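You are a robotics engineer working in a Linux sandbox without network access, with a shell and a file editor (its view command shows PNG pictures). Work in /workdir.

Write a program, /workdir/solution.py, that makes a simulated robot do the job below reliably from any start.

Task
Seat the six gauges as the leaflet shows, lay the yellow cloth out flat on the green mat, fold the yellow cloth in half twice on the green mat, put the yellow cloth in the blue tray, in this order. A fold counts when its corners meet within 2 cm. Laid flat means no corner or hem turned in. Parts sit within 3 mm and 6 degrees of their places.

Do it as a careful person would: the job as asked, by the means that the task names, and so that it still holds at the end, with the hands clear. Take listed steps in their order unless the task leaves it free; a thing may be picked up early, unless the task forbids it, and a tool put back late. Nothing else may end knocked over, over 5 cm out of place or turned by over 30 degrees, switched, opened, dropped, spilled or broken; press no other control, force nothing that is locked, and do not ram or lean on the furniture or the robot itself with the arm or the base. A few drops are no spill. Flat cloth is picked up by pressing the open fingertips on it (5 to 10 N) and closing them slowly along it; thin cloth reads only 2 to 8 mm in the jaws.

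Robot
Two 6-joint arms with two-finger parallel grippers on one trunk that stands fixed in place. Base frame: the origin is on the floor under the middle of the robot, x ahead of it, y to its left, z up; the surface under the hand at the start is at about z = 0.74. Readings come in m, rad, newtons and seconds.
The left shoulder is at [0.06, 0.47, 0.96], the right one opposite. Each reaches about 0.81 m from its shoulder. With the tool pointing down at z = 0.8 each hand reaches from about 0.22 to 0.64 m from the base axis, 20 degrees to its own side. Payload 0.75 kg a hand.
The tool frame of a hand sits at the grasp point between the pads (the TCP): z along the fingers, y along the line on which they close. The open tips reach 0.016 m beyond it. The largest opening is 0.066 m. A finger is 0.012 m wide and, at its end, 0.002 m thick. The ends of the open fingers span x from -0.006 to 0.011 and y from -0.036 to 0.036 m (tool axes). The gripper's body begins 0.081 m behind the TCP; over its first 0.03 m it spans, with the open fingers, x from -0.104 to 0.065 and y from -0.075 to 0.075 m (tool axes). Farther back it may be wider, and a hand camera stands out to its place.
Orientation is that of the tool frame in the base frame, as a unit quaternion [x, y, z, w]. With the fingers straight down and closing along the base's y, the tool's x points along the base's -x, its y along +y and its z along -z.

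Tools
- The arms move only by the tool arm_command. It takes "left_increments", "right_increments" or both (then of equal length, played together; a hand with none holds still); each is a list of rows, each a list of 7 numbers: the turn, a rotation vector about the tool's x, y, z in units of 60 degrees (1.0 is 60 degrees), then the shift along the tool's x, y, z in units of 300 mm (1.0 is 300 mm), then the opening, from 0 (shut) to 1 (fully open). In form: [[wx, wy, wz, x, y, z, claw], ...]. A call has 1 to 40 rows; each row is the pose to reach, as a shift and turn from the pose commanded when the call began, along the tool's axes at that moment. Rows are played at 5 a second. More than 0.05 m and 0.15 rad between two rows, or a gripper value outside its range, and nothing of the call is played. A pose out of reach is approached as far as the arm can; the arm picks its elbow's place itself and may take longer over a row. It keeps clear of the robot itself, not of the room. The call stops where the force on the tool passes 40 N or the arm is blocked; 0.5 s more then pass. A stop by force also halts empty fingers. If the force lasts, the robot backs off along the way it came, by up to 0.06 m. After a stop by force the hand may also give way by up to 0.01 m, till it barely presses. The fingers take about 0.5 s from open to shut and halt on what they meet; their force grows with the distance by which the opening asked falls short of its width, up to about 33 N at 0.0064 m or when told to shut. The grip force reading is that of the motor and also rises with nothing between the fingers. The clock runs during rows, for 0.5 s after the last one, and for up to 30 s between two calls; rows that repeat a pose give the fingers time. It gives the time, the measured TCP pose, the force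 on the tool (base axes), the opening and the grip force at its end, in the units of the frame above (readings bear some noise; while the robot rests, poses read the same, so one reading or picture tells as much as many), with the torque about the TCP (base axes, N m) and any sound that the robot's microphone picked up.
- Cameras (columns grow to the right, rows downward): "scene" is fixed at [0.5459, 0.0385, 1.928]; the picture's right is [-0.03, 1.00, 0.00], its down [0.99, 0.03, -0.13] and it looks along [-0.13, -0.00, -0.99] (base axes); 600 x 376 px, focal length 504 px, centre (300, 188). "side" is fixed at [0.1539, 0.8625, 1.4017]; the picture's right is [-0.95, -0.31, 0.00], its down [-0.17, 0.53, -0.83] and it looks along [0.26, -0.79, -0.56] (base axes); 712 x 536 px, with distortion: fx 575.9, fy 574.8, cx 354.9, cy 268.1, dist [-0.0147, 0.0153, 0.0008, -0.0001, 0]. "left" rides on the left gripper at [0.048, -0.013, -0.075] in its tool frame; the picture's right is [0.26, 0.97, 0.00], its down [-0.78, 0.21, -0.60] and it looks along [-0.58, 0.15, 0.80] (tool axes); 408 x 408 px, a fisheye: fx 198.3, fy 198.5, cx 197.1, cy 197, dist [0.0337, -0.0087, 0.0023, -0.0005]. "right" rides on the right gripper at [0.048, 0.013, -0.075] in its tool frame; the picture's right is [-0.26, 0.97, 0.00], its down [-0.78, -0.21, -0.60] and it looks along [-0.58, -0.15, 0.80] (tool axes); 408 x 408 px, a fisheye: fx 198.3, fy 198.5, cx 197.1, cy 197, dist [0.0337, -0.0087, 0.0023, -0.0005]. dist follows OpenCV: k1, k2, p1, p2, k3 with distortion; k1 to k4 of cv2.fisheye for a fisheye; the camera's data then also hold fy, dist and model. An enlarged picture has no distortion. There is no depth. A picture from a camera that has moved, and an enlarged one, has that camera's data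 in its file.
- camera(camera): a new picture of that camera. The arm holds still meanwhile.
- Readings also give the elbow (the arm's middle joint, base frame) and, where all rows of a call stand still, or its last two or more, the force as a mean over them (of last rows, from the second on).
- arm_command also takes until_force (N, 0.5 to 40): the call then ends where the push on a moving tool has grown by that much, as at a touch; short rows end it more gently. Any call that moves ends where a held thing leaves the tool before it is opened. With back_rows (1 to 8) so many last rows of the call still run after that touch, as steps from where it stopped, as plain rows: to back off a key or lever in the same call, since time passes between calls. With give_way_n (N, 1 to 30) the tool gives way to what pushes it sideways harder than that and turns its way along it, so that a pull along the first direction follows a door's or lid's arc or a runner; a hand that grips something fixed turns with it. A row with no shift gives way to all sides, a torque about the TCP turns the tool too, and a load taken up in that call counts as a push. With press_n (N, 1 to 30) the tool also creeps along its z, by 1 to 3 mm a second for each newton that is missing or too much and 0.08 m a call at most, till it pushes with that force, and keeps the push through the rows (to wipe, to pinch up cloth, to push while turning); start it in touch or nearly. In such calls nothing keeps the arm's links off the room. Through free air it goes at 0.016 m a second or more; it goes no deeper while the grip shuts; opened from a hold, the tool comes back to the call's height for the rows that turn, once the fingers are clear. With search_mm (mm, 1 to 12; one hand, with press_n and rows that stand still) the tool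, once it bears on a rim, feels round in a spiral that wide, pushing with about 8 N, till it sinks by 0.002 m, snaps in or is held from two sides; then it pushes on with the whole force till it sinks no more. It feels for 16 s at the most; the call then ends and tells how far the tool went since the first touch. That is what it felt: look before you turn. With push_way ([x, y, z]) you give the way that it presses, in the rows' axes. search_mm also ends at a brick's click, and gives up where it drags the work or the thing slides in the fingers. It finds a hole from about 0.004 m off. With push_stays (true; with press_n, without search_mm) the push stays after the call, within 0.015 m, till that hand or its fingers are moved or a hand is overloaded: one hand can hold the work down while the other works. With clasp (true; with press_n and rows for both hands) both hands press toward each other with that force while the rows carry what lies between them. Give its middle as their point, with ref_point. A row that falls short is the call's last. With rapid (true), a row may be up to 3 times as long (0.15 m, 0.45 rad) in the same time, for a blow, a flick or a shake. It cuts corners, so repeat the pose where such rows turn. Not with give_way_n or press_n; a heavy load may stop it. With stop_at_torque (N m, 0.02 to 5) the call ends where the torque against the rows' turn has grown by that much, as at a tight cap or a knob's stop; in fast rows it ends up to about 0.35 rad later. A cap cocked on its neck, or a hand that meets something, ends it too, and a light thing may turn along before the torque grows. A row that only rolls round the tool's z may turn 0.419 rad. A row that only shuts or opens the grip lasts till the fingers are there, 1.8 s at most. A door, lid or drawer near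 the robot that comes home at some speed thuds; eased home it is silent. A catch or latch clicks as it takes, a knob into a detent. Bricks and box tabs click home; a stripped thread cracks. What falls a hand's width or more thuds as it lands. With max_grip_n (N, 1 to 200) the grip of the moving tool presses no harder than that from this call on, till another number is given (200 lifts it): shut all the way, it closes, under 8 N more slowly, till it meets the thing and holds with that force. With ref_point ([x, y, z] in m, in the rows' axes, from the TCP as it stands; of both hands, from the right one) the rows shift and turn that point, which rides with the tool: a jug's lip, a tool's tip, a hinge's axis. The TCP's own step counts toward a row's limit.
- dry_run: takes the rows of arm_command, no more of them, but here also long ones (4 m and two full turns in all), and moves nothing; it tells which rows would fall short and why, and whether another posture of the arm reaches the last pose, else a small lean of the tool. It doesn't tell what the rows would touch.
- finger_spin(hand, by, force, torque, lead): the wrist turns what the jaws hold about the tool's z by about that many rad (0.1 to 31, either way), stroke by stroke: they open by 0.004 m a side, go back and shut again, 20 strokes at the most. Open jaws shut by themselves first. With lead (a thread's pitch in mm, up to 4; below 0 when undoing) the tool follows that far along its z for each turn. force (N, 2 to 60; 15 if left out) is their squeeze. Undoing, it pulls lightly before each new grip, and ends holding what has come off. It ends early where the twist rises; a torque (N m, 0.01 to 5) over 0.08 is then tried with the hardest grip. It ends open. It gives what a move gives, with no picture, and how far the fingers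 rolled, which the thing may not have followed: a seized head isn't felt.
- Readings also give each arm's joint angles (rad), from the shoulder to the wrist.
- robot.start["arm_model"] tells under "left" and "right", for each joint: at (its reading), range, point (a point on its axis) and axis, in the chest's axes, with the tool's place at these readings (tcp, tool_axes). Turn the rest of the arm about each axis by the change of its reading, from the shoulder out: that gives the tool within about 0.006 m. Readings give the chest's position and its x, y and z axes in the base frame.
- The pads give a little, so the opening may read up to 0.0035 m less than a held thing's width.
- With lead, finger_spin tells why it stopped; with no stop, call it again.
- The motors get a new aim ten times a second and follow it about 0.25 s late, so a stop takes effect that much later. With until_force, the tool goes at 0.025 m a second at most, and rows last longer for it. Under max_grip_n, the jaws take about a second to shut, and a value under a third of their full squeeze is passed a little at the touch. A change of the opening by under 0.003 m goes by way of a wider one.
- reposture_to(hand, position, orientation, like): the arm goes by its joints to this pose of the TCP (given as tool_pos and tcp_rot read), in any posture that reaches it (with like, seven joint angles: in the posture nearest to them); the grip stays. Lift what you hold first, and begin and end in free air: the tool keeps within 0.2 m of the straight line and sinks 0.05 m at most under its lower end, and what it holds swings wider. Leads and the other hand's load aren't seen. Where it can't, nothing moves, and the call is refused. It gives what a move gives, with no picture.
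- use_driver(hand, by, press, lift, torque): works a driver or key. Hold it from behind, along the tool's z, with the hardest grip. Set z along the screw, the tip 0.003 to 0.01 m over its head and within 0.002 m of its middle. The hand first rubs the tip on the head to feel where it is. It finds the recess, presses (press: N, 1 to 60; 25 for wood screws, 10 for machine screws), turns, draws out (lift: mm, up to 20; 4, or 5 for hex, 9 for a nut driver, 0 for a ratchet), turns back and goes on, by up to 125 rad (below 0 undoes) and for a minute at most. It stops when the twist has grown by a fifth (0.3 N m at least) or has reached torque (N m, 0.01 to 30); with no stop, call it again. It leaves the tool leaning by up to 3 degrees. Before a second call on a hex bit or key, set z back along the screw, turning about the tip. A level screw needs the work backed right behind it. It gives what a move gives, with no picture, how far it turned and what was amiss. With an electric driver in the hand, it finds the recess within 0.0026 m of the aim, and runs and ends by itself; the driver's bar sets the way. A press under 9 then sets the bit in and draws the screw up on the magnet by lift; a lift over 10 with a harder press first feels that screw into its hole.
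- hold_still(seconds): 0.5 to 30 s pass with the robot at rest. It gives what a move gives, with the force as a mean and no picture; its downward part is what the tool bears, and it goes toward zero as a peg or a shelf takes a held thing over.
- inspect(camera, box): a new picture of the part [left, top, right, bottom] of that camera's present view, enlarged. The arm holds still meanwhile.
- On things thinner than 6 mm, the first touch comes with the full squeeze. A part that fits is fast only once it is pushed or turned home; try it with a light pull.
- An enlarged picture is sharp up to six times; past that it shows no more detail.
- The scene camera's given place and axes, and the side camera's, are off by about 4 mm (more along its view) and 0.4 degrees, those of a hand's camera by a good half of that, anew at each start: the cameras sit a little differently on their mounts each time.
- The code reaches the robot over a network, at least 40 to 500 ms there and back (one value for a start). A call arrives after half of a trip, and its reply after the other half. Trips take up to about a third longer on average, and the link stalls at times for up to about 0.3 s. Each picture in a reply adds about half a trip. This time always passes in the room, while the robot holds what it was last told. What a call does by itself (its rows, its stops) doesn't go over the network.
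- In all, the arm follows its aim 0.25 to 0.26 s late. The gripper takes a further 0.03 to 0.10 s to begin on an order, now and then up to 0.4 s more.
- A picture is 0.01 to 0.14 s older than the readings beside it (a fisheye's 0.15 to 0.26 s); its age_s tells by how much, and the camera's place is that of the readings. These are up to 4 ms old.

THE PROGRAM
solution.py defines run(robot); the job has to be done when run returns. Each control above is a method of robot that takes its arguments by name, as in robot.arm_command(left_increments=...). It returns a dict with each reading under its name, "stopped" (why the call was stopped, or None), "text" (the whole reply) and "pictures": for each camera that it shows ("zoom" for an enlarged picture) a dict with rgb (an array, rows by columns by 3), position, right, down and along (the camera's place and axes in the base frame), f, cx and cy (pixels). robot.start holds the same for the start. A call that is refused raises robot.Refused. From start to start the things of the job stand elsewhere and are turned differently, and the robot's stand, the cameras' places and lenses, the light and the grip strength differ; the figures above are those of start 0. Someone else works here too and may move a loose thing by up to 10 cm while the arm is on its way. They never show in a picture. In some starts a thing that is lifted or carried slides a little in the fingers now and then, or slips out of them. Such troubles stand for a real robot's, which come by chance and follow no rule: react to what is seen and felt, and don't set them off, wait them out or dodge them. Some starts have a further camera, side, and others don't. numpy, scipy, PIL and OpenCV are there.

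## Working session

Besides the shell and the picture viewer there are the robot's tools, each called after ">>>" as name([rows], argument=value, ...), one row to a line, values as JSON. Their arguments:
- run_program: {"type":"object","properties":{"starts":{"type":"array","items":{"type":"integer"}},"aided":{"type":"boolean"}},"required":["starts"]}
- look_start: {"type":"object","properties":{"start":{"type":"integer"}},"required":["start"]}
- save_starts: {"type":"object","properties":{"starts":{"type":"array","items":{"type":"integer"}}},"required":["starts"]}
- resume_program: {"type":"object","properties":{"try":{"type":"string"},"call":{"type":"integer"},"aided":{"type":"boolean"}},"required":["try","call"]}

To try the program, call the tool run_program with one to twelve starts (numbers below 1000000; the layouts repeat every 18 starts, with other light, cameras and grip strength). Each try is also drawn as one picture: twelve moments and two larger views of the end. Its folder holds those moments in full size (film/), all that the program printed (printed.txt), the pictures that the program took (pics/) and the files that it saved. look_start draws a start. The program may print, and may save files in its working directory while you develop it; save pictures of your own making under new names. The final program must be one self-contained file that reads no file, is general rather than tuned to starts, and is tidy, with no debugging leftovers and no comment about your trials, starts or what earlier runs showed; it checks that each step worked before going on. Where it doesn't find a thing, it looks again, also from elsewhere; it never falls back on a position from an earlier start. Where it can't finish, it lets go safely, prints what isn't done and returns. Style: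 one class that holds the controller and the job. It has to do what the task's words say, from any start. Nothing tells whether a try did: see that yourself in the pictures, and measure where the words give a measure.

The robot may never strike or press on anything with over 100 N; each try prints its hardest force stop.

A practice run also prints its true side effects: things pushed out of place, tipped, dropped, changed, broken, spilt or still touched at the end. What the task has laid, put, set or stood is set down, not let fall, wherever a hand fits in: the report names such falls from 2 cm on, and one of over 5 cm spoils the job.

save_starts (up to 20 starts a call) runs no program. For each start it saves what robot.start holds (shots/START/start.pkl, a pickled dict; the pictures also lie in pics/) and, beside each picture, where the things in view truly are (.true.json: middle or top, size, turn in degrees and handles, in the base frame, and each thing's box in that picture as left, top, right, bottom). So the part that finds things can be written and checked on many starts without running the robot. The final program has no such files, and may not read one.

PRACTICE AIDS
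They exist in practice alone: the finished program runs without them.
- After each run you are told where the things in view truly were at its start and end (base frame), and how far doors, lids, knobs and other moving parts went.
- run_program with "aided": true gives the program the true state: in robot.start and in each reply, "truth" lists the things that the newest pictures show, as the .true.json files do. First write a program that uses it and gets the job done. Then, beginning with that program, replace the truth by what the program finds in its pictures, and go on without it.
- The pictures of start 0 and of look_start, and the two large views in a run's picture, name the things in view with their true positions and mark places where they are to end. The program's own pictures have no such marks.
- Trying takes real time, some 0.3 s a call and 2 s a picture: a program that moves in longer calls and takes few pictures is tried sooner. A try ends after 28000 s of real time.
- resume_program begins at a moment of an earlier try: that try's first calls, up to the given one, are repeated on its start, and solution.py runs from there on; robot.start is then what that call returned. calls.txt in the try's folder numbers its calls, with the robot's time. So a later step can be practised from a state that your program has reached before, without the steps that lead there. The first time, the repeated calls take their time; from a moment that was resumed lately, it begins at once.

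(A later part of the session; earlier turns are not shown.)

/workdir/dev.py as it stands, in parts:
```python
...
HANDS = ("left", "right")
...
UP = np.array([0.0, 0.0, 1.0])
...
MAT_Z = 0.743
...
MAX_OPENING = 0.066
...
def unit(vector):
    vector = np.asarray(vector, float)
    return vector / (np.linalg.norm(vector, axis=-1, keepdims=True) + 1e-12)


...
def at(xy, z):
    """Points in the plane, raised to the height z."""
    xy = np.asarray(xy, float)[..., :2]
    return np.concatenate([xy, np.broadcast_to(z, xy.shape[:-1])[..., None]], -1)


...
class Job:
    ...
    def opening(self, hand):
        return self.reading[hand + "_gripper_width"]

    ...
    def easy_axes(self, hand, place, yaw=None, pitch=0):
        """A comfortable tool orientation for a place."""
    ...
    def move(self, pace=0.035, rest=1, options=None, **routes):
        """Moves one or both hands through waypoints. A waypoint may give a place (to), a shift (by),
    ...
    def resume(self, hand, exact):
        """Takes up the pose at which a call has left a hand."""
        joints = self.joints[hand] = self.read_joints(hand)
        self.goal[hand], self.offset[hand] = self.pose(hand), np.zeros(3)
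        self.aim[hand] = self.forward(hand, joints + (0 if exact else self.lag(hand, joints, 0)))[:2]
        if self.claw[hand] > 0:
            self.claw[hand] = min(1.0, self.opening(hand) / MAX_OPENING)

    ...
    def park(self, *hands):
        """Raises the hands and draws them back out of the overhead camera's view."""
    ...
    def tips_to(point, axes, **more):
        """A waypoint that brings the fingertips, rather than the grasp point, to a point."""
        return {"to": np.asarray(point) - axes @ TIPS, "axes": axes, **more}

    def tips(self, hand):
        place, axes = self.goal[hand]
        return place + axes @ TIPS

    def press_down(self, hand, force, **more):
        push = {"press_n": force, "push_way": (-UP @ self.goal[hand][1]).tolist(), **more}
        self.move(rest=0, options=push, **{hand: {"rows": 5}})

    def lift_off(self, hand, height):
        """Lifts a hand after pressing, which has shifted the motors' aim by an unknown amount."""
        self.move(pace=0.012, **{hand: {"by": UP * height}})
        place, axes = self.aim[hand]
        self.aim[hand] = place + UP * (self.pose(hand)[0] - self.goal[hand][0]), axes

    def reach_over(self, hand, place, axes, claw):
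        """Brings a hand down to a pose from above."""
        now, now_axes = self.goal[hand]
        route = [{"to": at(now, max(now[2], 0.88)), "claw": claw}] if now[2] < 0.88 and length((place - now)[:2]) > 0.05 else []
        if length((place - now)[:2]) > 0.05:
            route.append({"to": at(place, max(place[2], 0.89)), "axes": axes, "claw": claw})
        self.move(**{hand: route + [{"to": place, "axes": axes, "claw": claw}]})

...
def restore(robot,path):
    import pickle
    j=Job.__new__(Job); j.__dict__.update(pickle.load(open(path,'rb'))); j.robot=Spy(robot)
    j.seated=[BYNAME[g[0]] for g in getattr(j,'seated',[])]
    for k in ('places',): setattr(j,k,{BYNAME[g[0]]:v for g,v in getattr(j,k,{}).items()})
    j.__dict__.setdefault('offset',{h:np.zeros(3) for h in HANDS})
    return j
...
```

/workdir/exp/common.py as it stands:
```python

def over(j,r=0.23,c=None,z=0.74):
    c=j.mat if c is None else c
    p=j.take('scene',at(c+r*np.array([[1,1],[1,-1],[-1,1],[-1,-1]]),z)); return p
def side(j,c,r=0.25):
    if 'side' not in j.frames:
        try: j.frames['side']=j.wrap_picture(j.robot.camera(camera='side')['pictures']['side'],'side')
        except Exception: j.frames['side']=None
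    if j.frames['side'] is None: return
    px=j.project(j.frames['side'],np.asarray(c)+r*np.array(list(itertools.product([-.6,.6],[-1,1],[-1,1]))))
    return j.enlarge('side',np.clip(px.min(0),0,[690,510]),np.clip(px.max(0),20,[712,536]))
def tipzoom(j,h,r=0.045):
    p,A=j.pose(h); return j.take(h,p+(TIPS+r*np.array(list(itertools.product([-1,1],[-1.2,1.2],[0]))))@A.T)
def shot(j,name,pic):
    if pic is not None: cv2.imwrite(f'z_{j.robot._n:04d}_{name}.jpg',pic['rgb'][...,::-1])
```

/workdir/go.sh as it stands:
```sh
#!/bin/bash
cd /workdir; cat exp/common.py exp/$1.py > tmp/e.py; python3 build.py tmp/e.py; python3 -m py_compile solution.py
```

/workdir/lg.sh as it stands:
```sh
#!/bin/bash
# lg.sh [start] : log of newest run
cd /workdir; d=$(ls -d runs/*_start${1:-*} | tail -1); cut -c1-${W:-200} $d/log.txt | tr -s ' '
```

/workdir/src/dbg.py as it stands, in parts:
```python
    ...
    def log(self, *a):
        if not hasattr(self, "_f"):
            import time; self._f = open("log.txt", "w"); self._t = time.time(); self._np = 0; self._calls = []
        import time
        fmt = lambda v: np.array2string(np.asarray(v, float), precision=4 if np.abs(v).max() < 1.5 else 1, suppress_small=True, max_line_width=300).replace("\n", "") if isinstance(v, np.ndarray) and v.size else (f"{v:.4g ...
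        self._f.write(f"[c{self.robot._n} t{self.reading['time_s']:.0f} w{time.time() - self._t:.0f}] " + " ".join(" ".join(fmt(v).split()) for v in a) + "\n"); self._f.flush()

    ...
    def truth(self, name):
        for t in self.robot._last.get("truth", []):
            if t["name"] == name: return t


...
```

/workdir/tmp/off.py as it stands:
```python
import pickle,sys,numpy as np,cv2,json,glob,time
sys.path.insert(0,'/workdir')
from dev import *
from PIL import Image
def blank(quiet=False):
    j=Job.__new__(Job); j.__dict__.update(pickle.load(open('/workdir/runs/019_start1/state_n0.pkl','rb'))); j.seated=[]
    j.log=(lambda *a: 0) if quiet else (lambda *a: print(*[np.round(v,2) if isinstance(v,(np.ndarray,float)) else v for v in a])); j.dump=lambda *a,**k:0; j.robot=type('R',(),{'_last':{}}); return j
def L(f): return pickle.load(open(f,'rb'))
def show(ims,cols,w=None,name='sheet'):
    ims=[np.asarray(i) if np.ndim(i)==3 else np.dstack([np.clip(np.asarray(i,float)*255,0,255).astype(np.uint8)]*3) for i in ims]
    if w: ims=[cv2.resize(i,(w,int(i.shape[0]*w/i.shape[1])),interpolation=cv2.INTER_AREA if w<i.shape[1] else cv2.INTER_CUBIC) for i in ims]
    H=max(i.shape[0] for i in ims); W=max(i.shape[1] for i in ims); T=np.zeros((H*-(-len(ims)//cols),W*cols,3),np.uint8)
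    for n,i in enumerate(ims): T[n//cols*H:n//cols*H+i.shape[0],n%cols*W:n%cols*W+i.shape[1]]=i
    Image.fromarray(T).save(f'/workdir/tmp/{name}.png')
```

View /workdir/tmp/sheet.png

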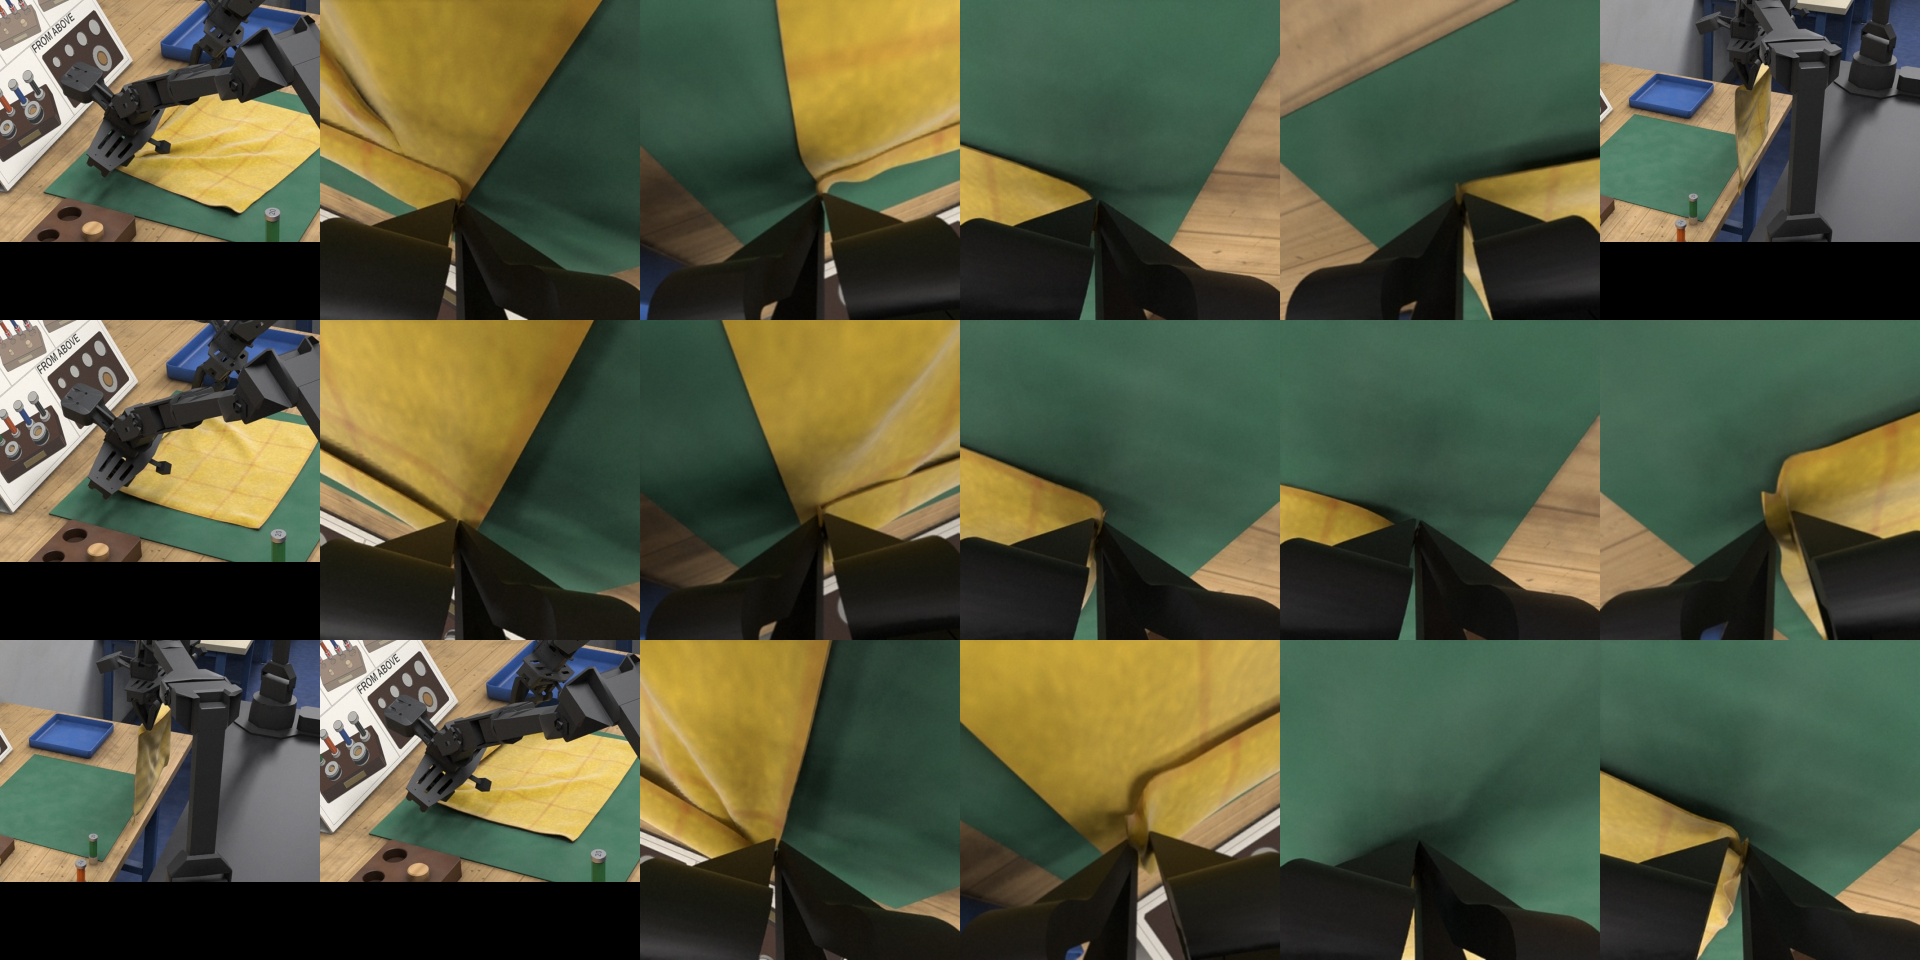

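```bash
cd /workdir && grep -h -B3 "TROUBLE" runs/029_start{0,5,7,11,12}/log.txt | grep -v "^--\|locate\|dump" | cut -c1-215 | head -60; echo; grep -A8 "c83 t143" runs/029_start3/log.txt | cut -c1-200 | tail -8
```

```text
[c87 t191 w286] mv 5 l:[0.39,0.139,0.763] e[1.6,-1.4,0.2] F[-9,10,14] w39.4 g0.0 {'press_n': 6, 'push_way': [0.5299192642332049, 0.0, 0.848048096156426]}
[c88 t197 w292] mv 3 l:[0.391,0.136,0.763] e[2.5,-4.3,0.6] F[-4,4,11] w5.3 g4.7
[c89 t199 w294] mv 4 l:[0.389,0.142,0.78] e[-0.3,2.0,-7.6] F[-3,4,4] w0.0 g25.7 stopped in row 4 (left hand): the held thing left the tool; the commanded pose is now the measured one
[c89 t199 w294] TROUBLE stopped in row 4 (left hand): the held thing left the tool; the commanded pose is now the measured one
[c105 t231 w334] mv 5 r:[0.375,-0.132,0.763] e[0.7,0.2,-1.5] F[-4,-3,16] w39.1 g0.2 {'press_n': 6, 'push_way': [0.24192189559966773, 0.0, 0.9702957262759965]}
[c106 t237 w342] mv 3 r:[0.376,-0.131,0.763] e[1.4,1.7,-1.2] F[-3,-1,11] w7.2 g7.6
[c107 t239 w345] mv 4 r:[0.374,-0.134,0.776] e[-0.7,-1.1,-12.9] F[-4,-3,6] w0.0 g23.9 stopped in row 4 (right hand): the held thing left the tool; the commanded pose is now the measured one
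[c107 t239 w345] TROUBLE stopped in row 4 (right hand): the held thing left the tool; the commanded pose is now the measured one
[c195 t396 w596] mv 2 l:[0.319,0.104,1.085] e[0.4,-9.1,-1.1] F[12,-27,10] w2.2 g33.0 r:[0.319,-0.166,1.083] e[0.4,7.1,-3.4] F[11,23,9] w2.4 g32.6
[c196 t398 w598] mv 2 l:[0.317,0.108,1.084] e[-1.5,-11.1,-2.2] F[13,-29,9] w2.2 g33.3 r:[0.317,-0.169,1.083] e[-1.6,10.5,-3.4] F[12,27,9] w2.5 g33.0
[c197 t399 w600] mv 2 l:[0.323,0.121,1.086] e[4.0,-4.7,0.3] F[-3,4,-4] w2.2 g33.4 r:[0.322,-0.181,1.083] e[3.1,4.4,-2.6] F[-4,-4,-2] w0.0 g25.7 stopped in row 2 (right hand): the held thing left the tool; the comman
[c197 t399 w600] TROUBLE stopped in row 2 (right hand): the held thing left the tool; the commanded pose is now the measured one
[c221 t396 w574] mv 5 l:[0.293,0.143,0.762] e[0.3,-0.4,-2.1] F[-1,-2,13] w38.6 g0.0 {'press_n': 6, 'push_way': [0.24192189559966773, 0.0, 0.9702957262759965]}
[c222 t402 w584] mv 3 l:[0.293,0.142,0.761] e[0.1,-1.3,-2.9] F[0,-3,10] w6.2 g10.2
[c223 t404 w586] mv 4 l:[0.294,0.144,0.775] e[0.5,0.6,-14.2] F[0,2,6] w0.0 g25.6 stopped in row 4 (left hand): the held thing left the tool; the commanded pose is now the measured one
[c223 t404 w586] TROUBLE stopped in row 4 (left hand): the held thing left the tool; the commanded pose is now the measured one
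[c108 t236 w362] mv 2 l:[0.357,0.057,1.085] e[-3.9,-0.9,-0.9] F[12,-20,5] w2.8 g6.5 r:[0.367,-0.216,1.082] e[2.4,2.3,-3.6] F[16,17,10] w2.5 g9.1
[c109 t237 w364] mv 2 l:[0.355,0.059,1.086] e[-6.2,-4.4,0.1] F[-11,11,-11] w3.4 g8.1 r:[0.364,-0.219,1.083] e[-0.1,5.2,-3.1] F[15,20,9] w2.5 g9.1
[c110 t239 w365] mv 2 l:[0.358,0.07,1.087] e[-2.9,0.5,0.9] F[2,-1,3] w0.9 g0.1 r:[0.368,-0.23,1.083] e[4.0,-0.1,-3.1] F[2,0,0] w2.5 g9.4 stopped in row 2 (left hand): the held thing left the tool; the commanded pose
[c110 t239 w365] TROUBLE stopped in row 2 (left hand): the held thing left the tool; the commanded pose is now the measured one
[c209 t457 w778] corner-from-pinch left [-12.4 -8.4 1. ]
[c210 t460 w780] mv 4 l:[0.464,-0.035,0.763] e[-0.1,-1.6,0.6] F[-11,20,7] w50.5 g0.1
[c211 t462 w784] mv 5 l:[0.464,-0.039,0.761] e[-0.1,-5.6,-1.1] F[-5,9,1] w50.2 g0.1 {'press_n': 6, 'push_way': [0.573576436351046, 0.0, 0.8191520442889918]} stopped in row 5 (left hand): the force on the tool passed
[c211 t462 w784] TROUBLE stopped in row 5 (left hand): the force on the tool passed its limit at 40 N (the readings are from after the stop); the commanded pose is now the measured one
[c175 t284 w450] mv 5 r:[0.367,-0.199,0.762] e[3.6,2.2,-2.0] F[-5,-4,19] w59.3 g0.1 {'press_n': 6, 'push_way': [0.24192189559966773, 0.0, 0.9702957262759965]}
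[c176 t287 w454] mv 3 r:[0.368,-0.195,0.763] e[5.2,6.0,-1.4] F[-2,2,15] w10.6 g16.7
[c177 t288 w458] mv 4 r:[0.367,-0.199,0.771] e[4.0,2.0,-17.6] F[-1,-2,6] w0.0 g15.8 stopped in row 4 (right hand): the held thing left the tool; the commanded pose is now the measured one
[c177 t288 w458] TROUBLE stopped in row 4 (right hand): the held thing left the tool; the commanded pose is now the measured one
[c197 t323 w502] mv 2 l:[0.319,0.044,1.086] e[8.9,-9.9,-0.3] F[14,-25,11] w2.3 g19.9 r:[0.312,-0.21,1.084] e[-0.1,0.3,-1.5] F[12,14,8] w1.9 g3.6
[c198 t324 w503] mv 2 l:[0.318,0.049,1.085] e[7.5,-11.4,-0.5] F[8,-12,2] w2.3 g19.7 r:[0.312,-0.214,1.085] e[0.5,2.2,-0.9] F[12,16,8] w2.7 g5.5
[c199 t326 w505] mv 2 l:[0.32,0.056,1.088] e[9.4,-9.5,2.5] F[-1,1,-2] w2.3 g19.5 r:[0.312,-0.222,1.084] e[-0.0,0.7,-2.1] F[-2,-2,-2] w0.0 g15.7 stopped in row 2 (right hand): the held thing left the tool; the comman
[c199 t326 w505] TROUBLE stopped in row 2 (right hand): the held thing left the tool; the commanded pose is now the measured one
[c223 t371 w580] mv 2 l:[0.296,0.033,1.083] e[-10.3,-4.8,-2.9] F[8,-28,-1] w3.0 g19.6 r:[0.302,-0.179,1.083] e[-9.6,14.9,-2.6] F[10,31,9] w4.2 g19.0
[c224 t372 w582] mv 2 l:[0.295,0.035,1.088] e[-12.2,-7.5,1.8] F[-8,0,-12] w3.0 g20.4 r:[0.3,-0.182,1.084] e[-11.7,17.7,-2.4] F[10,35,9] w6.5 g19.7
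[c225 t373 w585] mv 2 l:[0.288,0.032,1.086] e[-19.3,-17.0,-0.2] F[0,-7,-2] w2.7 g19.9 r:[0.292,-0.177,1.084] e[-19.6,29.0,-2.3] F[-7,4,-5] w2.7 g15.9 stopped in row 2 (right hand): the force on the tool passed its l
[c225 t373 w585] TROUBLE stopped in row 2 (right hand): the force on the tool passed its limit at 40 N (the readings are from after the stop); the commanded pose is now the measured one
[c111 t200 w313] mv 2 l:[0.358,0.13,1.09] e[-1.0,0.5,4.3] F[-11,12,-9] w1.4 g20.8 r:[0.358,-0.132,1.088] e[-1.2,-2.8,2.3] F[-13,-15,-11] w1.8 g2.2
[c112 t201 w315] mv 2 l:[0.359,0.135,1.086] e[0.4,-0.9,0.4] F[16,-18,11] w1.4 g20.7 r:[0.359,-0.138,1.086] e[-0.5,-2.5,-0.5] F[16,21,11] w1.8 g2.5
[c113 t202 w317] mv 2 l:[0.359,0.14,1.086] e[-0.5,-1.1,0.5] F[1,-2,2] w1.4 g21.2 r:[0.359,-0.143,1.085] e[0.1,-1.5,-0.6] F[8,8,7] w0.7 g0.1 stopped in row 2 (right hand): the held thing left the tool; the commanded 
[c113 t202 w317] TROUBLE stopped in row 2 (right hand): the held thing left the tool; the commanded pose is now the measured one
[c189 t324 w528] LAY far 0.14 start -0.25 span 0.2603 endz 0.757 -3.597 34.76
[c190 t327 w531] mv 9 l:[0.258,0.127,1.055] e[-2.2,-3.5,-10.5] F[10,-20,7] w3.0 g20.5 r:[0.258,-0.128,1.063] e[-1.5,0.8,-3.3] F[11,21,7] w0.9 g20.8
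[c191 t332 w541] mv 25 l:[0.625,0.126,0.766] e[-15.8,-9.2,-4.8] F[-3,2,1] w3.0 g21.1 r:[0.627,-0.127,0.767] e[-13.7,6.9,-3.4] F[0,1,-4] w0.7 g20.0 stopped in row 25 (left hand): the force on the tool passed its limi
[c191 t332 w541] TROUBLE stopped in row 25 (left hand): the force on the tool passed its limit at 40 N (the readings are from after the stop); the commanded pose is now the measured one

[c84 t146 w224] mv 10 l:[0.237,0.051,1.069] e[-2.9,-1.5,3.2] F[-5,13,-10] w2.2 g28.8 r:[0.241,-0.21,1.065] e[-1.2,4.1,-0.6] F[10,16,7] w1.8 g23.2
[c85 t151 w237] mv 24 l:[0.573,0.051,0.769] e[-6.3,-7.4,6.1] F[-8,4,6] w2.2 g28.8 r:[0.586,-0.21,0.768] e[-0.4,4.7,2.8] F[-23,-8,5] w1.8 g23.9
[c86 t152 w240] mv 2 l:[0.578,0.053,0.771] e[-0.7,-4.9,8.8] F[-9,8,6] w32.4 g0.1 r:[0.589,-0.215,0.767] e[2.4,0.5,2.1] F[-18,-8,5] w32.8 g0.1
[c87 t153 w241] mv 3 l:[0.577,0.058,0.822] e[-2.1,0.1,-1.1] F[12,-11,-9] w33.1 g0.1 r:[0.59,-0.215,0.825] e[3.4,-0.3,-0.5] F[-4,-3,-8] w32.8 g0.0
[c88 t157 w248] mv 16 l:[0.15,0.222,1.06] e[-0.2,2.1,-0.0] F[5,-12,3] w33.1 g0.0 r:[0.152,-0.218,1.058] e[1.8,1.7,-2.2] F[4,11,2] w32.8 g0.1
[c89 t157 w249] tray [ 0.6377 -0.4099] 0 (0.2120000123977661, 0.2059999704360962)
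[c89 t157 w249] TROUBLE the yellow cloth is not in view
[c90 t158 w250] mv 2 l:[0.148,0.222,1.06] e[-1.8,2.2,-0.2] F[5,-13,3] w33.1 g0.1 r:[0.151,-0.219,1.058] e[0.8,1.5,-2.3] F[4,9,2] w32.8 g0.1
```

```bash
cd /workdir && grep -h "TAUT" runs/029_start*/log.txt | cut -d']' -f2- | cut -c1-110 | head -24; grep -B9 -A2 "TAUT" runs/029_start8/log.txt | head -12 | cut -c1-190;  grep -h "corner-from" runs/029_start{1,5}/log.txt | cut -d' ' -f5- | tr '\n' ';' | cut -c1-1500
```

```text
 TAUT 0.31 [0.2577 0.2677 0.2788 0.2913 0.3027 0.3142]
 TAUT 0.286 [0.2525 0.2622 0.2671 0.2706]
 TAUT 0.2738 [0.2461 0.256 0.2612]
 TAUT 0.2146 [0.1542 0.1659 0.179 0.1869 0.1943 0.2 ]
 TAUT 0.2715 [0.2157 0.2274 0.2344 0.241 0.2513 0.2536]
 TAUT 0.286 [0.255 0.2638 0.27 0.274 ]
 TAUT 0.286 [0.2548 0.262 0.2672 0.2705]
 TAUT 0.286 [0.253 0.2629 0.2657 0.2689]
 TAUT 0.298 [0.2532 0.2592 0.2649 0.2718 0.2753]
 TAUT 0.31 [0.2502 0.2633 0.2749 0.2869 0.2978 0.3095]
 TAUT 0.31 [0.2444 0.2571 0.2681 0.2742 0.2808 0.2933]
 TAUT 0.31 [0.2499 0.2596 0.2703 0.2803 0.2868 0.2903]
 TAUT 0.274 [0.2405 0.2505 0.2563]
 TAUT 0.2798 [0.1497 0.1605 0.1745 0.187 0.2003 0.2096 0.2219 0.2315 0.2396 0.2465 0.2546 0.259 ]
 TAUT 0.2845 [0.2063 0.2162 0.2288 0.2397 0.2512 0.26 0.2638 0.2675]
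 TAUT 0.3161 [0.1875 0.1998 0.2111 0.2233 0.2374 0.2501 0.2607 0.2716 0.283 0.2952 0.3067 0.3173]
 TAUT 0.2755 [0.1808 0.1932 0.2052 0.2187 0.23 0.2406 0.2485 0.2548 0.2603]
 TAUT 0.2688 [0.2349 0.2444 0.2484 0.2513]
 TAUT 0.286 [0.2544 0.2642 0.2684 0.2726]
 TAUT 0.1593 [0.1369 0.142 0.145 ]
 TAUT 0.31 [0.2493 0.2603 0.2746 0.2865 0.2993 0.3106]
 TAUT 0.286 [0.2486 0.2586 0.2643 0.2685]
 TAUT 0.2679 [0.1757 0.1871 0.2008 0.211 0.2221 0.2329 0.2412 0.2466 0.2509]
 TAUT 0.2776 [0.2104 0.2195 0.2324 0.2431 0.2525 0.2586 0.2627]
[c49 t82 w135] mv 15 l:[0.357,0.085,1.085] e[-1.1,2.4,-1.0] F[-1,1,-11] w2.2 g32.0 r:[0.356,-0.145,1.086] e[-3.3,-2.7,-0.4] F[-14,-14,-12] w3.4 g32.1
[c50 t83 w137] mv 2 l:[0.356,0.091,1.086] e[-1.9,2.1,-0.1] F[12,-17,5] w2.2 g30.8 r:[0.356,-0.15,1.085] e[-3.3,-2.0,-1.5] F[15,18,9] w3.4 g31.8
[c51 t84 w141] mv 2 l:[0.355,0.096,1.086] e[-3.1,1.6,0.0] F[-15,16,-13] w2.2 g31.4 r:[0.356,-0.156,1.085] e[-3.3,-1.3,-0.8] F[15,17,9] w3.4 g30.5
[c52 t85 w143] mv 2 l:[0.355,0.1,1.084] e[-3.4,0.1,-2.2] F[11,-18,5] w2.2 g31.4 r:[0.354,-0.159,1.085] e[-4.5,1.2,-1.4] F[14,18,9] w3.4 g31.3
[c53 t86 w146] mv 2 l:[0.354,0.103,1.083] e[-4.8,-2.5,-3.1] F[13,-20,6] w2.2 g31.1 r:[0.353,-0.163,1.084] e[-5.9,3.7,-1.8] F[14,20,8] w3.4 g30.7
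[c54 t87 w148] mv 2 l:[0.353,0.107,1.082] e[-5.8,-4.8,-3.8] F[15,-26,8] w2.2 g31.4 r:[0.352,-0.166,1.084] e[-7.0,6.0,-1.7] F[13,23,9] w3.6 g30.8
[c55 t88 w151] mv 2 l:[0.351,0.11,1.085] e[-7.8,-6.6,-1.0] F[-15,7,-13] w2.4 g31.2 r:[0.35,-0.169,1.083] e[-8.6,9.5,-2.6] F[14,25,9] w3.6 g31.2
[c56 t89 w154] mv 2 l:[0.35,0.113,1.084] e[-9.3,-9.8,-1.8] F[11,-26,6] w2.4 g30.9 r:[0.348,-0.173,1.084] e[-11.1,11.3,-2.1] F[13,27,8] w3.7 g31.0
[c57 t90 w157] mv 2 l:[0.348,0.116,1.084] e[-11.5,-12.8,-2.3] F[8,-26,2] w2.4 g31.0 r:[0.346,-0.175,1.083] e[-13.1,15.3,-2.7] F[14,30,8] w3.7 g31.1
[c57 t90 w157] TAUT 0.321 [0.2303 0.2412 0.2521 0.2599 0.2668 0.274 0.2804 0.2872 0.2922]
[c57 t90 w157] LAY far 0.13 start -0.26 span 0.2922 endz 0.765 -15.62 61.17
[c58 t91 w159] mv 9 l:[0.335,0.111,1.08] e[84.9,-2.8,14.5] F[-13,8,-12] w2.2 g31.5 r:[0.334,-0.169,1.084] e[85.1,6.7,17.6] F[-12,-4,-10] w3.6 g30.6 stopped in row 2 (left hand): the force on
right [10.3 2.8 1. ];left [-7.6 3.3 28. ];right [-14.1 -10.1 1. ];left [ 0. 6.7 12. ];right [-14. -10.3 1. ];left [-12. 11.5 6. ];right [-14.5 -5.4 4. ];left [-2.3 11.6 12. ];right [-5.3 1. 1. ];right [-10.3 -4.2 1. ];left [-12. 12.1 5. ];right [-18.4 18.4 1. ];right [-25.6 15.4 1. ];left [-6.1 3.6 11. ];right [-16.6 4.4 1. ];right [-20.9 4.5 13. ];left [-5.8 2.7 5. ];right [-8. 3.9 1. ];right [-13.3 -2.1 1. ];left [-9.9 7.4 10. ];right [-30.9 26.8 1. ];right [-36.6 21.1 1. ];right [ 14.4 -30.5 2. ];left [-18.4 0.6 1. ];right [-24.4 -8.6 31. ];left [-14.5 8.9 5. ];right [-12.4 -13.7 14. ];left [-13. 9. 15.];right [-12.9 4.9 2. ];right [-18.6 -3.6 1. ];left [-6.1 12.8 4. ];right [-11.1 -4.6 17. ];left [-5.1 12.9 5. ];right [-15.2 -9.3 1. ];left [-7.2 13.5 1. ];left [-8.6 32.3 3. ];right [-27.9 18. 4. ];right [-33.3 11.3 4. ];left [-6. 2.7 1. ];left [-10.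 1.7 2. ];right [ -7.9 -16.1 1. ];
```

```bash
cd /workdir && ls runs/029_start3/film runs/029_start3/pics | tr '\n' ' ' | cut -c1-900; python3 -c "
import sys; sys.path.insert(0,'tmp')
from off import *
F=sorted(glob.glob('runs/029_start3/film/*'))
show([np.array(Image.open(f).convert('RGB')) for f in F[8:12]],2,800)"
```

```text
runs/029_start3/film: 00_0s.png 01_15s.png 02_31s.png 03_50s.png 04_61s.png 05_83s.png 06_103s.png 07_116s.png 08_140s.png 09_161s.png 10_172s.png 11_179s.png  runs/029_start3/pics: 000_left.json 000_left.png 000_right.json 000_right.png 000_scene.json 000_scene.png 000_side.json 000_side.png 002_scene.json 002_scene.png 003_zoom.json 003_zoom.png 004_zoom.json 004_zoom.png 005_zoom.json 005_zoom.png 006_zoom.json 006_zoom.png 007_zoom.json 007_zoom.png 009_left.json 009_left.png 010_right.json 010_right.png 013_left.json 013_left.png 014_right.json 014_right.png 017_left.json 017_left.png 018_right.json 018_right.png 020_left.json 020_left.png 021_right.json 021_right.png 024_scene.json 024_scene.png 025_zoom.json 025_zoom.png 028_right.json 028_right.png 042_scene.json 042_scene.png 043_zoom.json 043_zoom.png 045_left.json 045_left.png 053_left.json 053_left.png 060_right.json 060_righ
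```

View /workdir/tmp/sheet.png

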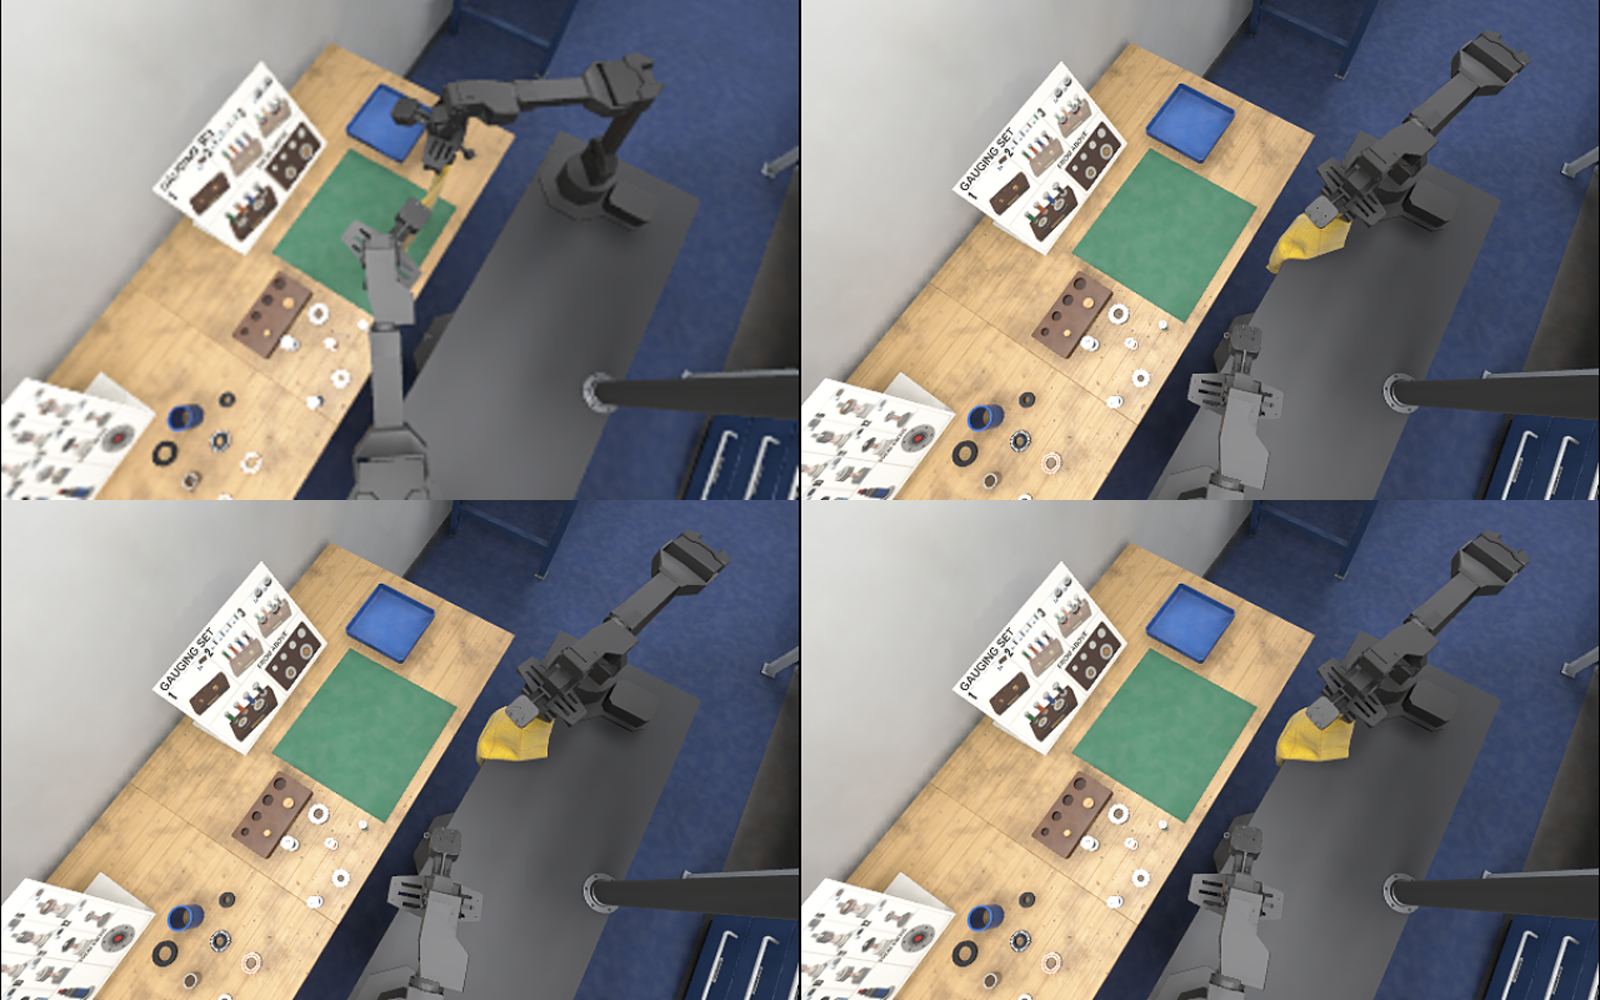

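```bash
cd /workdir && cat >> exp/common.py <<'EOF'
def adopt(robot,path):
    j=restore(robot,path); j.reading=robot.start
    for h in HANDS:
        j.claw[h]=j.opening(h)/MAX_OPENING if j.opening(h)>0.012 else 0
        j.resume(h,False)
    return j
EOF
cat > exp/e13.py <<'EOF'
def run(robot):
    j=adopt(robot,'/workdir/runs/029_start3/state_n2.pkl'); j.log('go')
    def look(n):
        shot(j,n+'r',tipzoom(j,'right',0.06)); t=j.truth('yellow cloth'); j.log(n,t and t['top_z'],j.opening('left'),j.opening('right'))
    look('a'); shot(j,'side',side(j,j.tips('right'),0.08))
    j.move(**{h:dict(claw=0,rows=2) for h in HANDS}); look('closed')
    j.move(**{h:dict(claw=1,rows=2) for h in HANDS}); look('open')
    p,A=j.goal['right']; B=j.easy_axes('right',p+[-0.08,0,0.04]); j.move(right=dict(to=p+[-0.08,0,0.04],axes=B)); look('vert')
    rows=[[0,0,0,0,0,z/0.3,1] for z in (-0.09,-0.09,0,0,-0.09,-0.09,0,0)]
    j.reading=j.robot.arm_command(right_increments=rows,rapid=True); look('shake')
    rows=[[0,0,0,0,y/0.3,0,1] for y in (-0.06,0.06,-0.06,0.06,0,0)]
    j.reading=j.robot.arm_command(right_increments=rows,rapid=True); look('shake2')
EOF
./go.sh e13
```

```text
(no output)
```

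>>> resume_program(try="029_start3", call=87, aided=true)

```text
start 3: the program ran to its end; ended at 163 s after 13 calls; force stops 0; side effects: gauge cloth is still touched; picture: runs/030_start3/film.png
truly, at the start (base frame, m): green plug gauge middle [0.359, 0.158, 0.778], turned 139.0 degrees; orange plug gauge middle [0.404, 0.238, 0.778], turned 56.0 degrees; blue plug gauge middle [0.359, 0.373, 0.778], turned 77.0 degrees; black plug gauge middle [0.493, 0.293, 0.778], turned -75.0 degrees; small ring gauge middle [0.341, 0.296, 0.748], turned 77.0 degrees; large ring gauge middle [0.483, 0.192, 0.75], turned -93.0 degrees; yellow cloth middle [0.414, -0.431, 0.757], its own corners [[0.323, -0.428, 0.741], [0.39, -0.515, 0.742], [0.428, -0.516, 0.77], [0.453, -0.299, 0.742]], 28% lying open; green mat top [0.511, -0.08, 0.743], turned 90.0 degrees; cloth tray top [0.636, -0.415, 0.744], turned -90.0 degrees; blue tray middle [0.636, -0.415, 0.755], turned -90.0 degrees; gauge stand middle [0.586, 0.255, 0.762], turned -90.0 degrees
truly, at the end (base frame, m): green plug gauge middle [0.359, 0.158, 0.778], turned 139.0 degrees; orange plug gauge middle [0.404, 0.238, 0.778], turned 56.0 degrees; blue plug gauge middle [0.359, 0.373, 0.778], turned 77.0 degrees; black plug gauge middle [0.493, 0.293, 0.778], turned -75.0 degrees; small ring gauge middle [0.341, 0.296, 0.748], turned 77.0 degrees; large ring gauge middle [0.483, 0.192, 0.75], turned -93.0 degrees; yellow cloth middle [0.44, -0.108, 0.761], its own corners [[0.511, -0.003, 0.746], [0.341, 0.05, 0.754], [0.325, -0.238, 0.747], [0.46, -0.2, 0.884]], 64% lying open; green mat top [0.511, -0.08, 0.743], turned 90.0 degrees; cloth tray top [0.636, -0.415, 0.744],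 turned -90.0 degrees; gauge stand middle [0.586, 0.255, 0.762], turned -90.0 degrees; blue tray middle [0.636, -0.415, 0.755], turned -90.0 degrees; leaflet middle [0.858, -0.043, 0.873], turned -89.0 degrees; knurled spindle nut middle [0.556, 0.49, 0.749], turned -90.0 degrees
```

```bash
cd /workdir && cat > zs.py <<'EOF'
"""zs.py RUNGLOB [cols] [w] [pattern]: sheet of z_*.jpg shots"""
import sys; sys.path.insert(0,'/workdir/tmp')
from off import *
a=sys.argv+[None]*4
F=sorted(glob.glob(f'/workdir/runs/{a[1]}*/z_*{a[4] or ""}*')); ims=[]
w=int(a[3] or 300)
for f in F:
    i=np.array(Image.open(f)); i=cv2.resize(i,(w,int(i.shape[0]*w/i.shape[1])),interpolation=cv2.INTER_AREA); cv2.putText(i,f.split('start')[1].split('/')[0]+':'+f.split('z_')[-1][:-4].lstrip('0'),(2,12),0,0.45,(255,255,255),1); ims.append(i)
show(ims,int(a[2] or 6))
EOF
W=150 ./lg.sh | grep -v " mv"; python3 zs.py 030 4 360
```

```text
[c0 t153 w0] go
[c1 t153 w1] a 0.82 0.0331 0.0328
[c5 t155 w5] closed 0.83 0 0.0018
[c7 t157 w8] open 0.832 0.0659 0.0659
[c9 t159 w11] vert 0.876 0.0659 0.0659
[c11 t161 w15] shake 0.894 0.0659 0.0659
[c13 t163 w18] shake2 0.884 0.0659 0.0659
```

View /workdir/tmp/sheet.png

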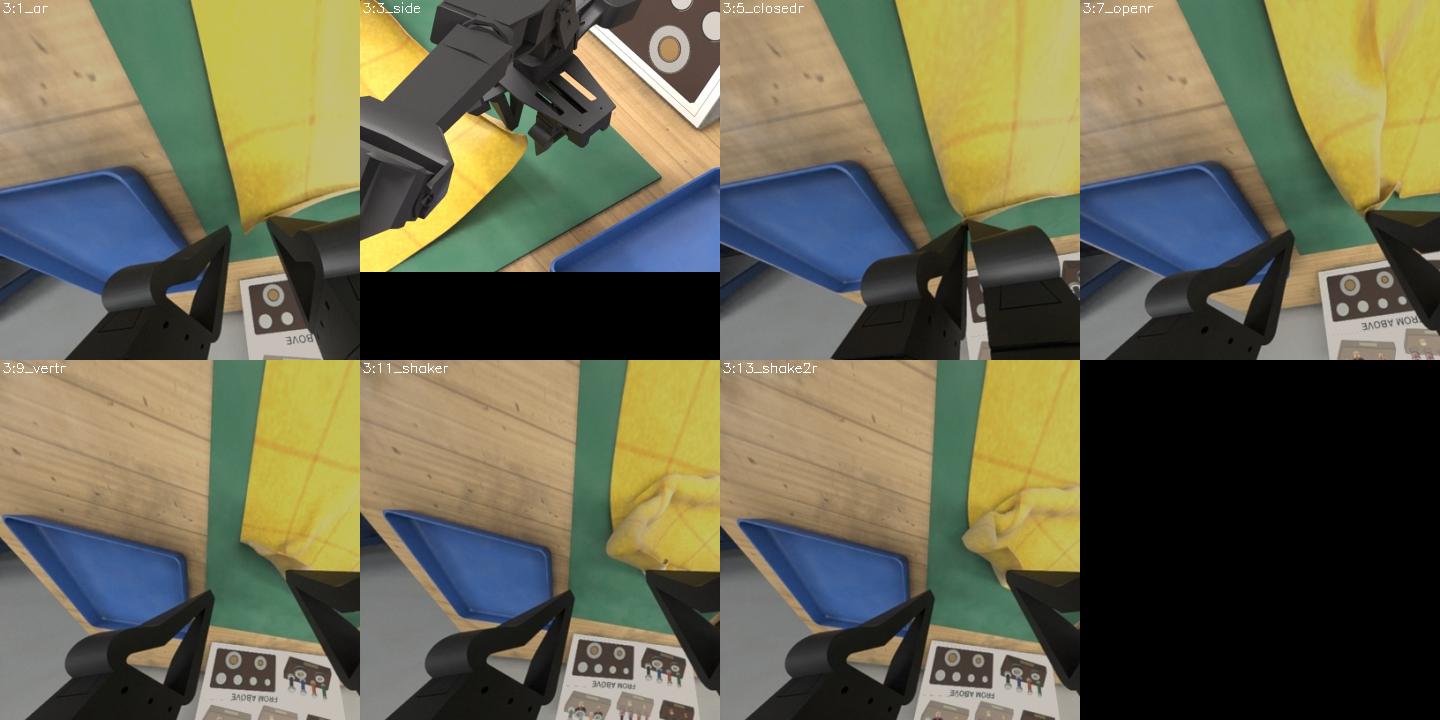

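```bash
cd /workdir && cat > exp/e13.py <<'EOF'
def run(robot):
    j=adopt(robot,'/workdir/runs/029_start3/state_n2.pkl'); j.log('go')
    def look(n):
        shot(j,n+'r',tipzoom(j,'right',0.06)); t=j.truth('yellow cloth'); j.log(n,t and t['top_z'],j.opening('left'),j.opening('right'))
        return t['top_z']>0.8
    j.park('left')
    h='right'; p=j.tips(h); c=at(j.mat+[-0.02,-0.1],MAT_Z); A=j.easy_axes(h,c+UP*0.02,None,14)
    j.move(right=j.tips_to(c+UP*0.06,A))
    look('a')
    for n,d in enumerate([A[:,1],-A[:,1],-unit(at(A[:,2],0)),unit(at(A[:,2],0))]):
        j.move(pace=0.015,right=j.tips_to(c+UP*0.003,A)); j.press_down(h,6)
        j.move(pace=0.012,right=dict(by=0.04*d)); j.lift_off(h,0.08)
        if not look(f's{n}'): return
    # other hand
    q=c+[-0.05,0.13,0]; B=j.easy_axes('left',q+UP*0.02,None,30)
    j.move(right=j.tips_to(c+UP*0.02+[0,-0.05,0],A))
    j.reach_over('left',j.tips_to(q+UP*0.004,B)['to'],B,0.6); j.press_down('left',12); shot(j,'side',side(j,c,0.15))
    j.move(pace=0.015,right=dict(by=[0,-0.06,0.14])); look('pull')
EOF
./go.sh e13
```

```text
(no output)
```

>>> resume_program(try="029_start3", call=87, aided=true)

```text
start 3: the program ran to its end; ended at 198 s after 30 calls; force stops 0; side effects: gauge cloth is still touched; picture: runs/031_start3/film.png
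truly, at the start (base frame, m): green plug gauge middle [0.359, 0.158, 0.778], turned 139.0 degrees; orange plug gauge middle [0.404, 0.238, 0.778], turned 56.0 degrees; blue plug gauge middle [0.359, 0.373, 0.778], turned 77.0 degrees; black plug gauge middle [0.493, 0.293, 0.778], turned -75.0 degrees; small ring gauge middle [0.341, 0.296, 0.748], turned 77.0 degrees; large ring gauge middle [0.483, 0.192, 0.75], turned -93.0 degrees; yellow cloth middle [0.414, -0.431, 0.757], its own corners [[0.323, -0.428, 0.741], [0.39, -0.515, 0.742], [0.428, -0.516, 0.77], [0.453, -0.299, 0.742]], 28% lying open; green mat top [0.511, -0.08, 0.743], turned 90.0 degrees; cloth tray top [0.636, -0.415, 0.744], turned -90.0 degrees; blue tray middle [0.636, -0.415, 0.755], turned -90.0 degrees; gauge stand middle [0.586, 0.255, 0.762], turned -90.0 degrees
truly, at the end (base frame, m): green plug gauge middle [0.359, 0.158, 0.778], turned 139.0 degrees; orange plug gauge middle [0.404, 0.238, 0.778], turned 56.0 degrees; blue plug gauge middle [0.359, 0.373, 0.778], turned 77.0 degrees; black plug gauge middle [0.493, 0.293, 0.778], turned -75.0 degrees; small ring gauge middle [0.341, 0.296, 0.748], turned 77.0 degrees; large ring gauge middle [0.483, 0.192, 0.75], turned -93.0 degrees; yellow cloth middle [0.432, -0.119, 0.78], its own corners [[0.488, -0.038, 0.778], [0.348, 0.044, 0.754], [0.328, -0.244, 0.747], [0.465, -0.293, 0.898]], 54% lying open; cloth tray top [0.636, -0.415, 0.744], turned -90.0 degrees; blue tray middle [0.636, -0.415, 0.755], turned -90.0 degrees; gauge stand middle [0.586, 0.255, 0.762], turned -90.0 degrees; leaflet middle [0.858, -0.043, 0.873], turned -89.0 degrees
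```

```bash
cd /workdir && W=150 ./lg.sh | tail -24; python3 zs.py 031 4 300
```

```text
[c5 t162 w13] mv 5 r:[0.498,-0.176,0.765] e[2.6,4.9,2.7] F[-3,-2,9] w32.8 g0.1 {'press_n': 6, 'push_way': [0.24192189559966776, 4.0314850548556085e-17
[c6 t164 w15] mv 5 r:[0.478,-0.145,0.765] e[5.2,2.9,3.4] F[-13,-13,5] w32.8 g0.4
[c7 t166 w18] mv 8 r:[0.474,-0.146,0.841] e[1.4,1.3,-0.8] F[-2,-2,-10] w32.8 g0.2
[c8 t166 w19] s0 0.838 0.0331 0.0328
[c9 t168 w22] mv 7 r:[0.5,-0.176,0.765] e[4.5,5.4,2.8] F[1,2,8] w32.8 g0.1
[c10 t170 w24] mv 5 r:[0.5,-0.175,0.764] e[5.3,5.6,2.5] F[-5,-2,12] w32.8 g0.1 {'press_n': 6, 'push_way': [0.24192189559966776, 4.0314850548556085e-17
[c11 t171 w27] mv 5 r:[0.521,-0.202,0.765] e[3.4,12.2,2.8] F[-17,-3,8] w32.0 g0.2
[c12 t173 w30] mv 8 r:[0.519,-0.213,0.837] e[1.3,1.0,-4.9] F[-5,-2,-10] w32.8 g0.2
[c13 t173 w31] s1 0.832 0.0331 0.0328
[c14 t175 w33] mv 7 r:[0.5,-0.175,0.767] e[4.5,6.2,4.7] F[6,3,6] w32.8 g0.0
[c15 t177 w35] mv 5 r:[0.501,-0.174,0.765] e[5.9,7.0,2.5] F[-4,-4,16] w32.8 g0.2 {'press_n': 6, 'push_way': [0.24192189559966776, 4.0314850548556085e-
[c16 t178 w37] mv 5 r:[0.472,-0.193,0.765] e[9.9,9.8,2.8] F[17,10,-1] w32.8 g0.1
[c17 t181 w41] mv 8 r:[0.462,-0.198,0.834] e[0.3,4.6,-7.8] F[-3,-2,-9] w32.8 g0.0
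[c18 t181 w41] s2 0.833 0.0331 0.0328
[c19 t183 w45] mv 7 r:[0.498,-0.174,0.766] e[2.6,6.8,4.4] F[-16,-9,6] w32.8 g0.1
[c20 t184 w48] mv 5 r:[0.5,-0.172,0.766] e[5.2,8.9,3.6] F[-15,-11,12] w32.8 g0.0 {'press_n': 6, 'push_way': [0.24192189559966776, 4.0314850548556085e-
[c21 t186 w51] mv 5 r:[0.532,-0.151,0.766] e[3.7,7.4,3.8] F[-20,-13,9] w32.8 g0.0
[c22 t188 w54] mv 8 r:[0.529,-0.155,0.838] e[0.6,3.7,-3.8] F[-4,-2,-9] w32.8 g0.2
[c23 t188 w55] s3 0.839 0.0331 0.0328
[c24 t189 w57] mv 4 r:[0.497,-0.225,0.779] e[1.6,5.7,-0.3] F[15,8,-7] w32.8 g0.1
[c25 t194 w64] mv 18 l:[0.45,-0.048,0.783] e[7.1,-2.7,21.3] F[-1,1,5] w38.9 g0.0
[c26 t195 w66] mv 5 l:[0.452,-0.049,0.763] e[8.6,-4.1,1.5] F[-12,17,14] w38.9 g0.1 {'press_n': 12, 'push_way': [0.49999999999999994, 0.0, 0.8660254037
[c29 t198 w75] mv 12 r:[0.492,-0.285,0.912] e[-3.1,6.1,-6.6] F[-2,3,-12] w33.1 g1.1
[c30 t198 w76] pull 0.902 0.0389 0.0331
```

```bash
cd /workdir && cat > exp/e13.py <<'EOF'
def run(robot):
    j=adopt(robot,'/workdir/runs/029_start3/state_n2.pkl'); j.log('go')
    def look(n):
        shot(j,n+'r',tipzoom(j,'right',0.06)); t=j.truth('yellow cloth'); j.log(n,t and t['top_z'],j.opening('left'),j.opening('right'))
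        return t['top_z']>0.85
    shot(j,'side',side(j,j.tips('left')+[0,-0.1,0.05],0.2))
    for n in range(6):
        j.move(pace=0.01,right=dict(by=[0,-0.015,0.02]))
        if not look(f'p{n}'): break
    shot(j,'side',side(j,j.tips('left')+[0,-0.1,0.05],0.2))
EOF
./go.sh e13
```

```text
(no output)
```

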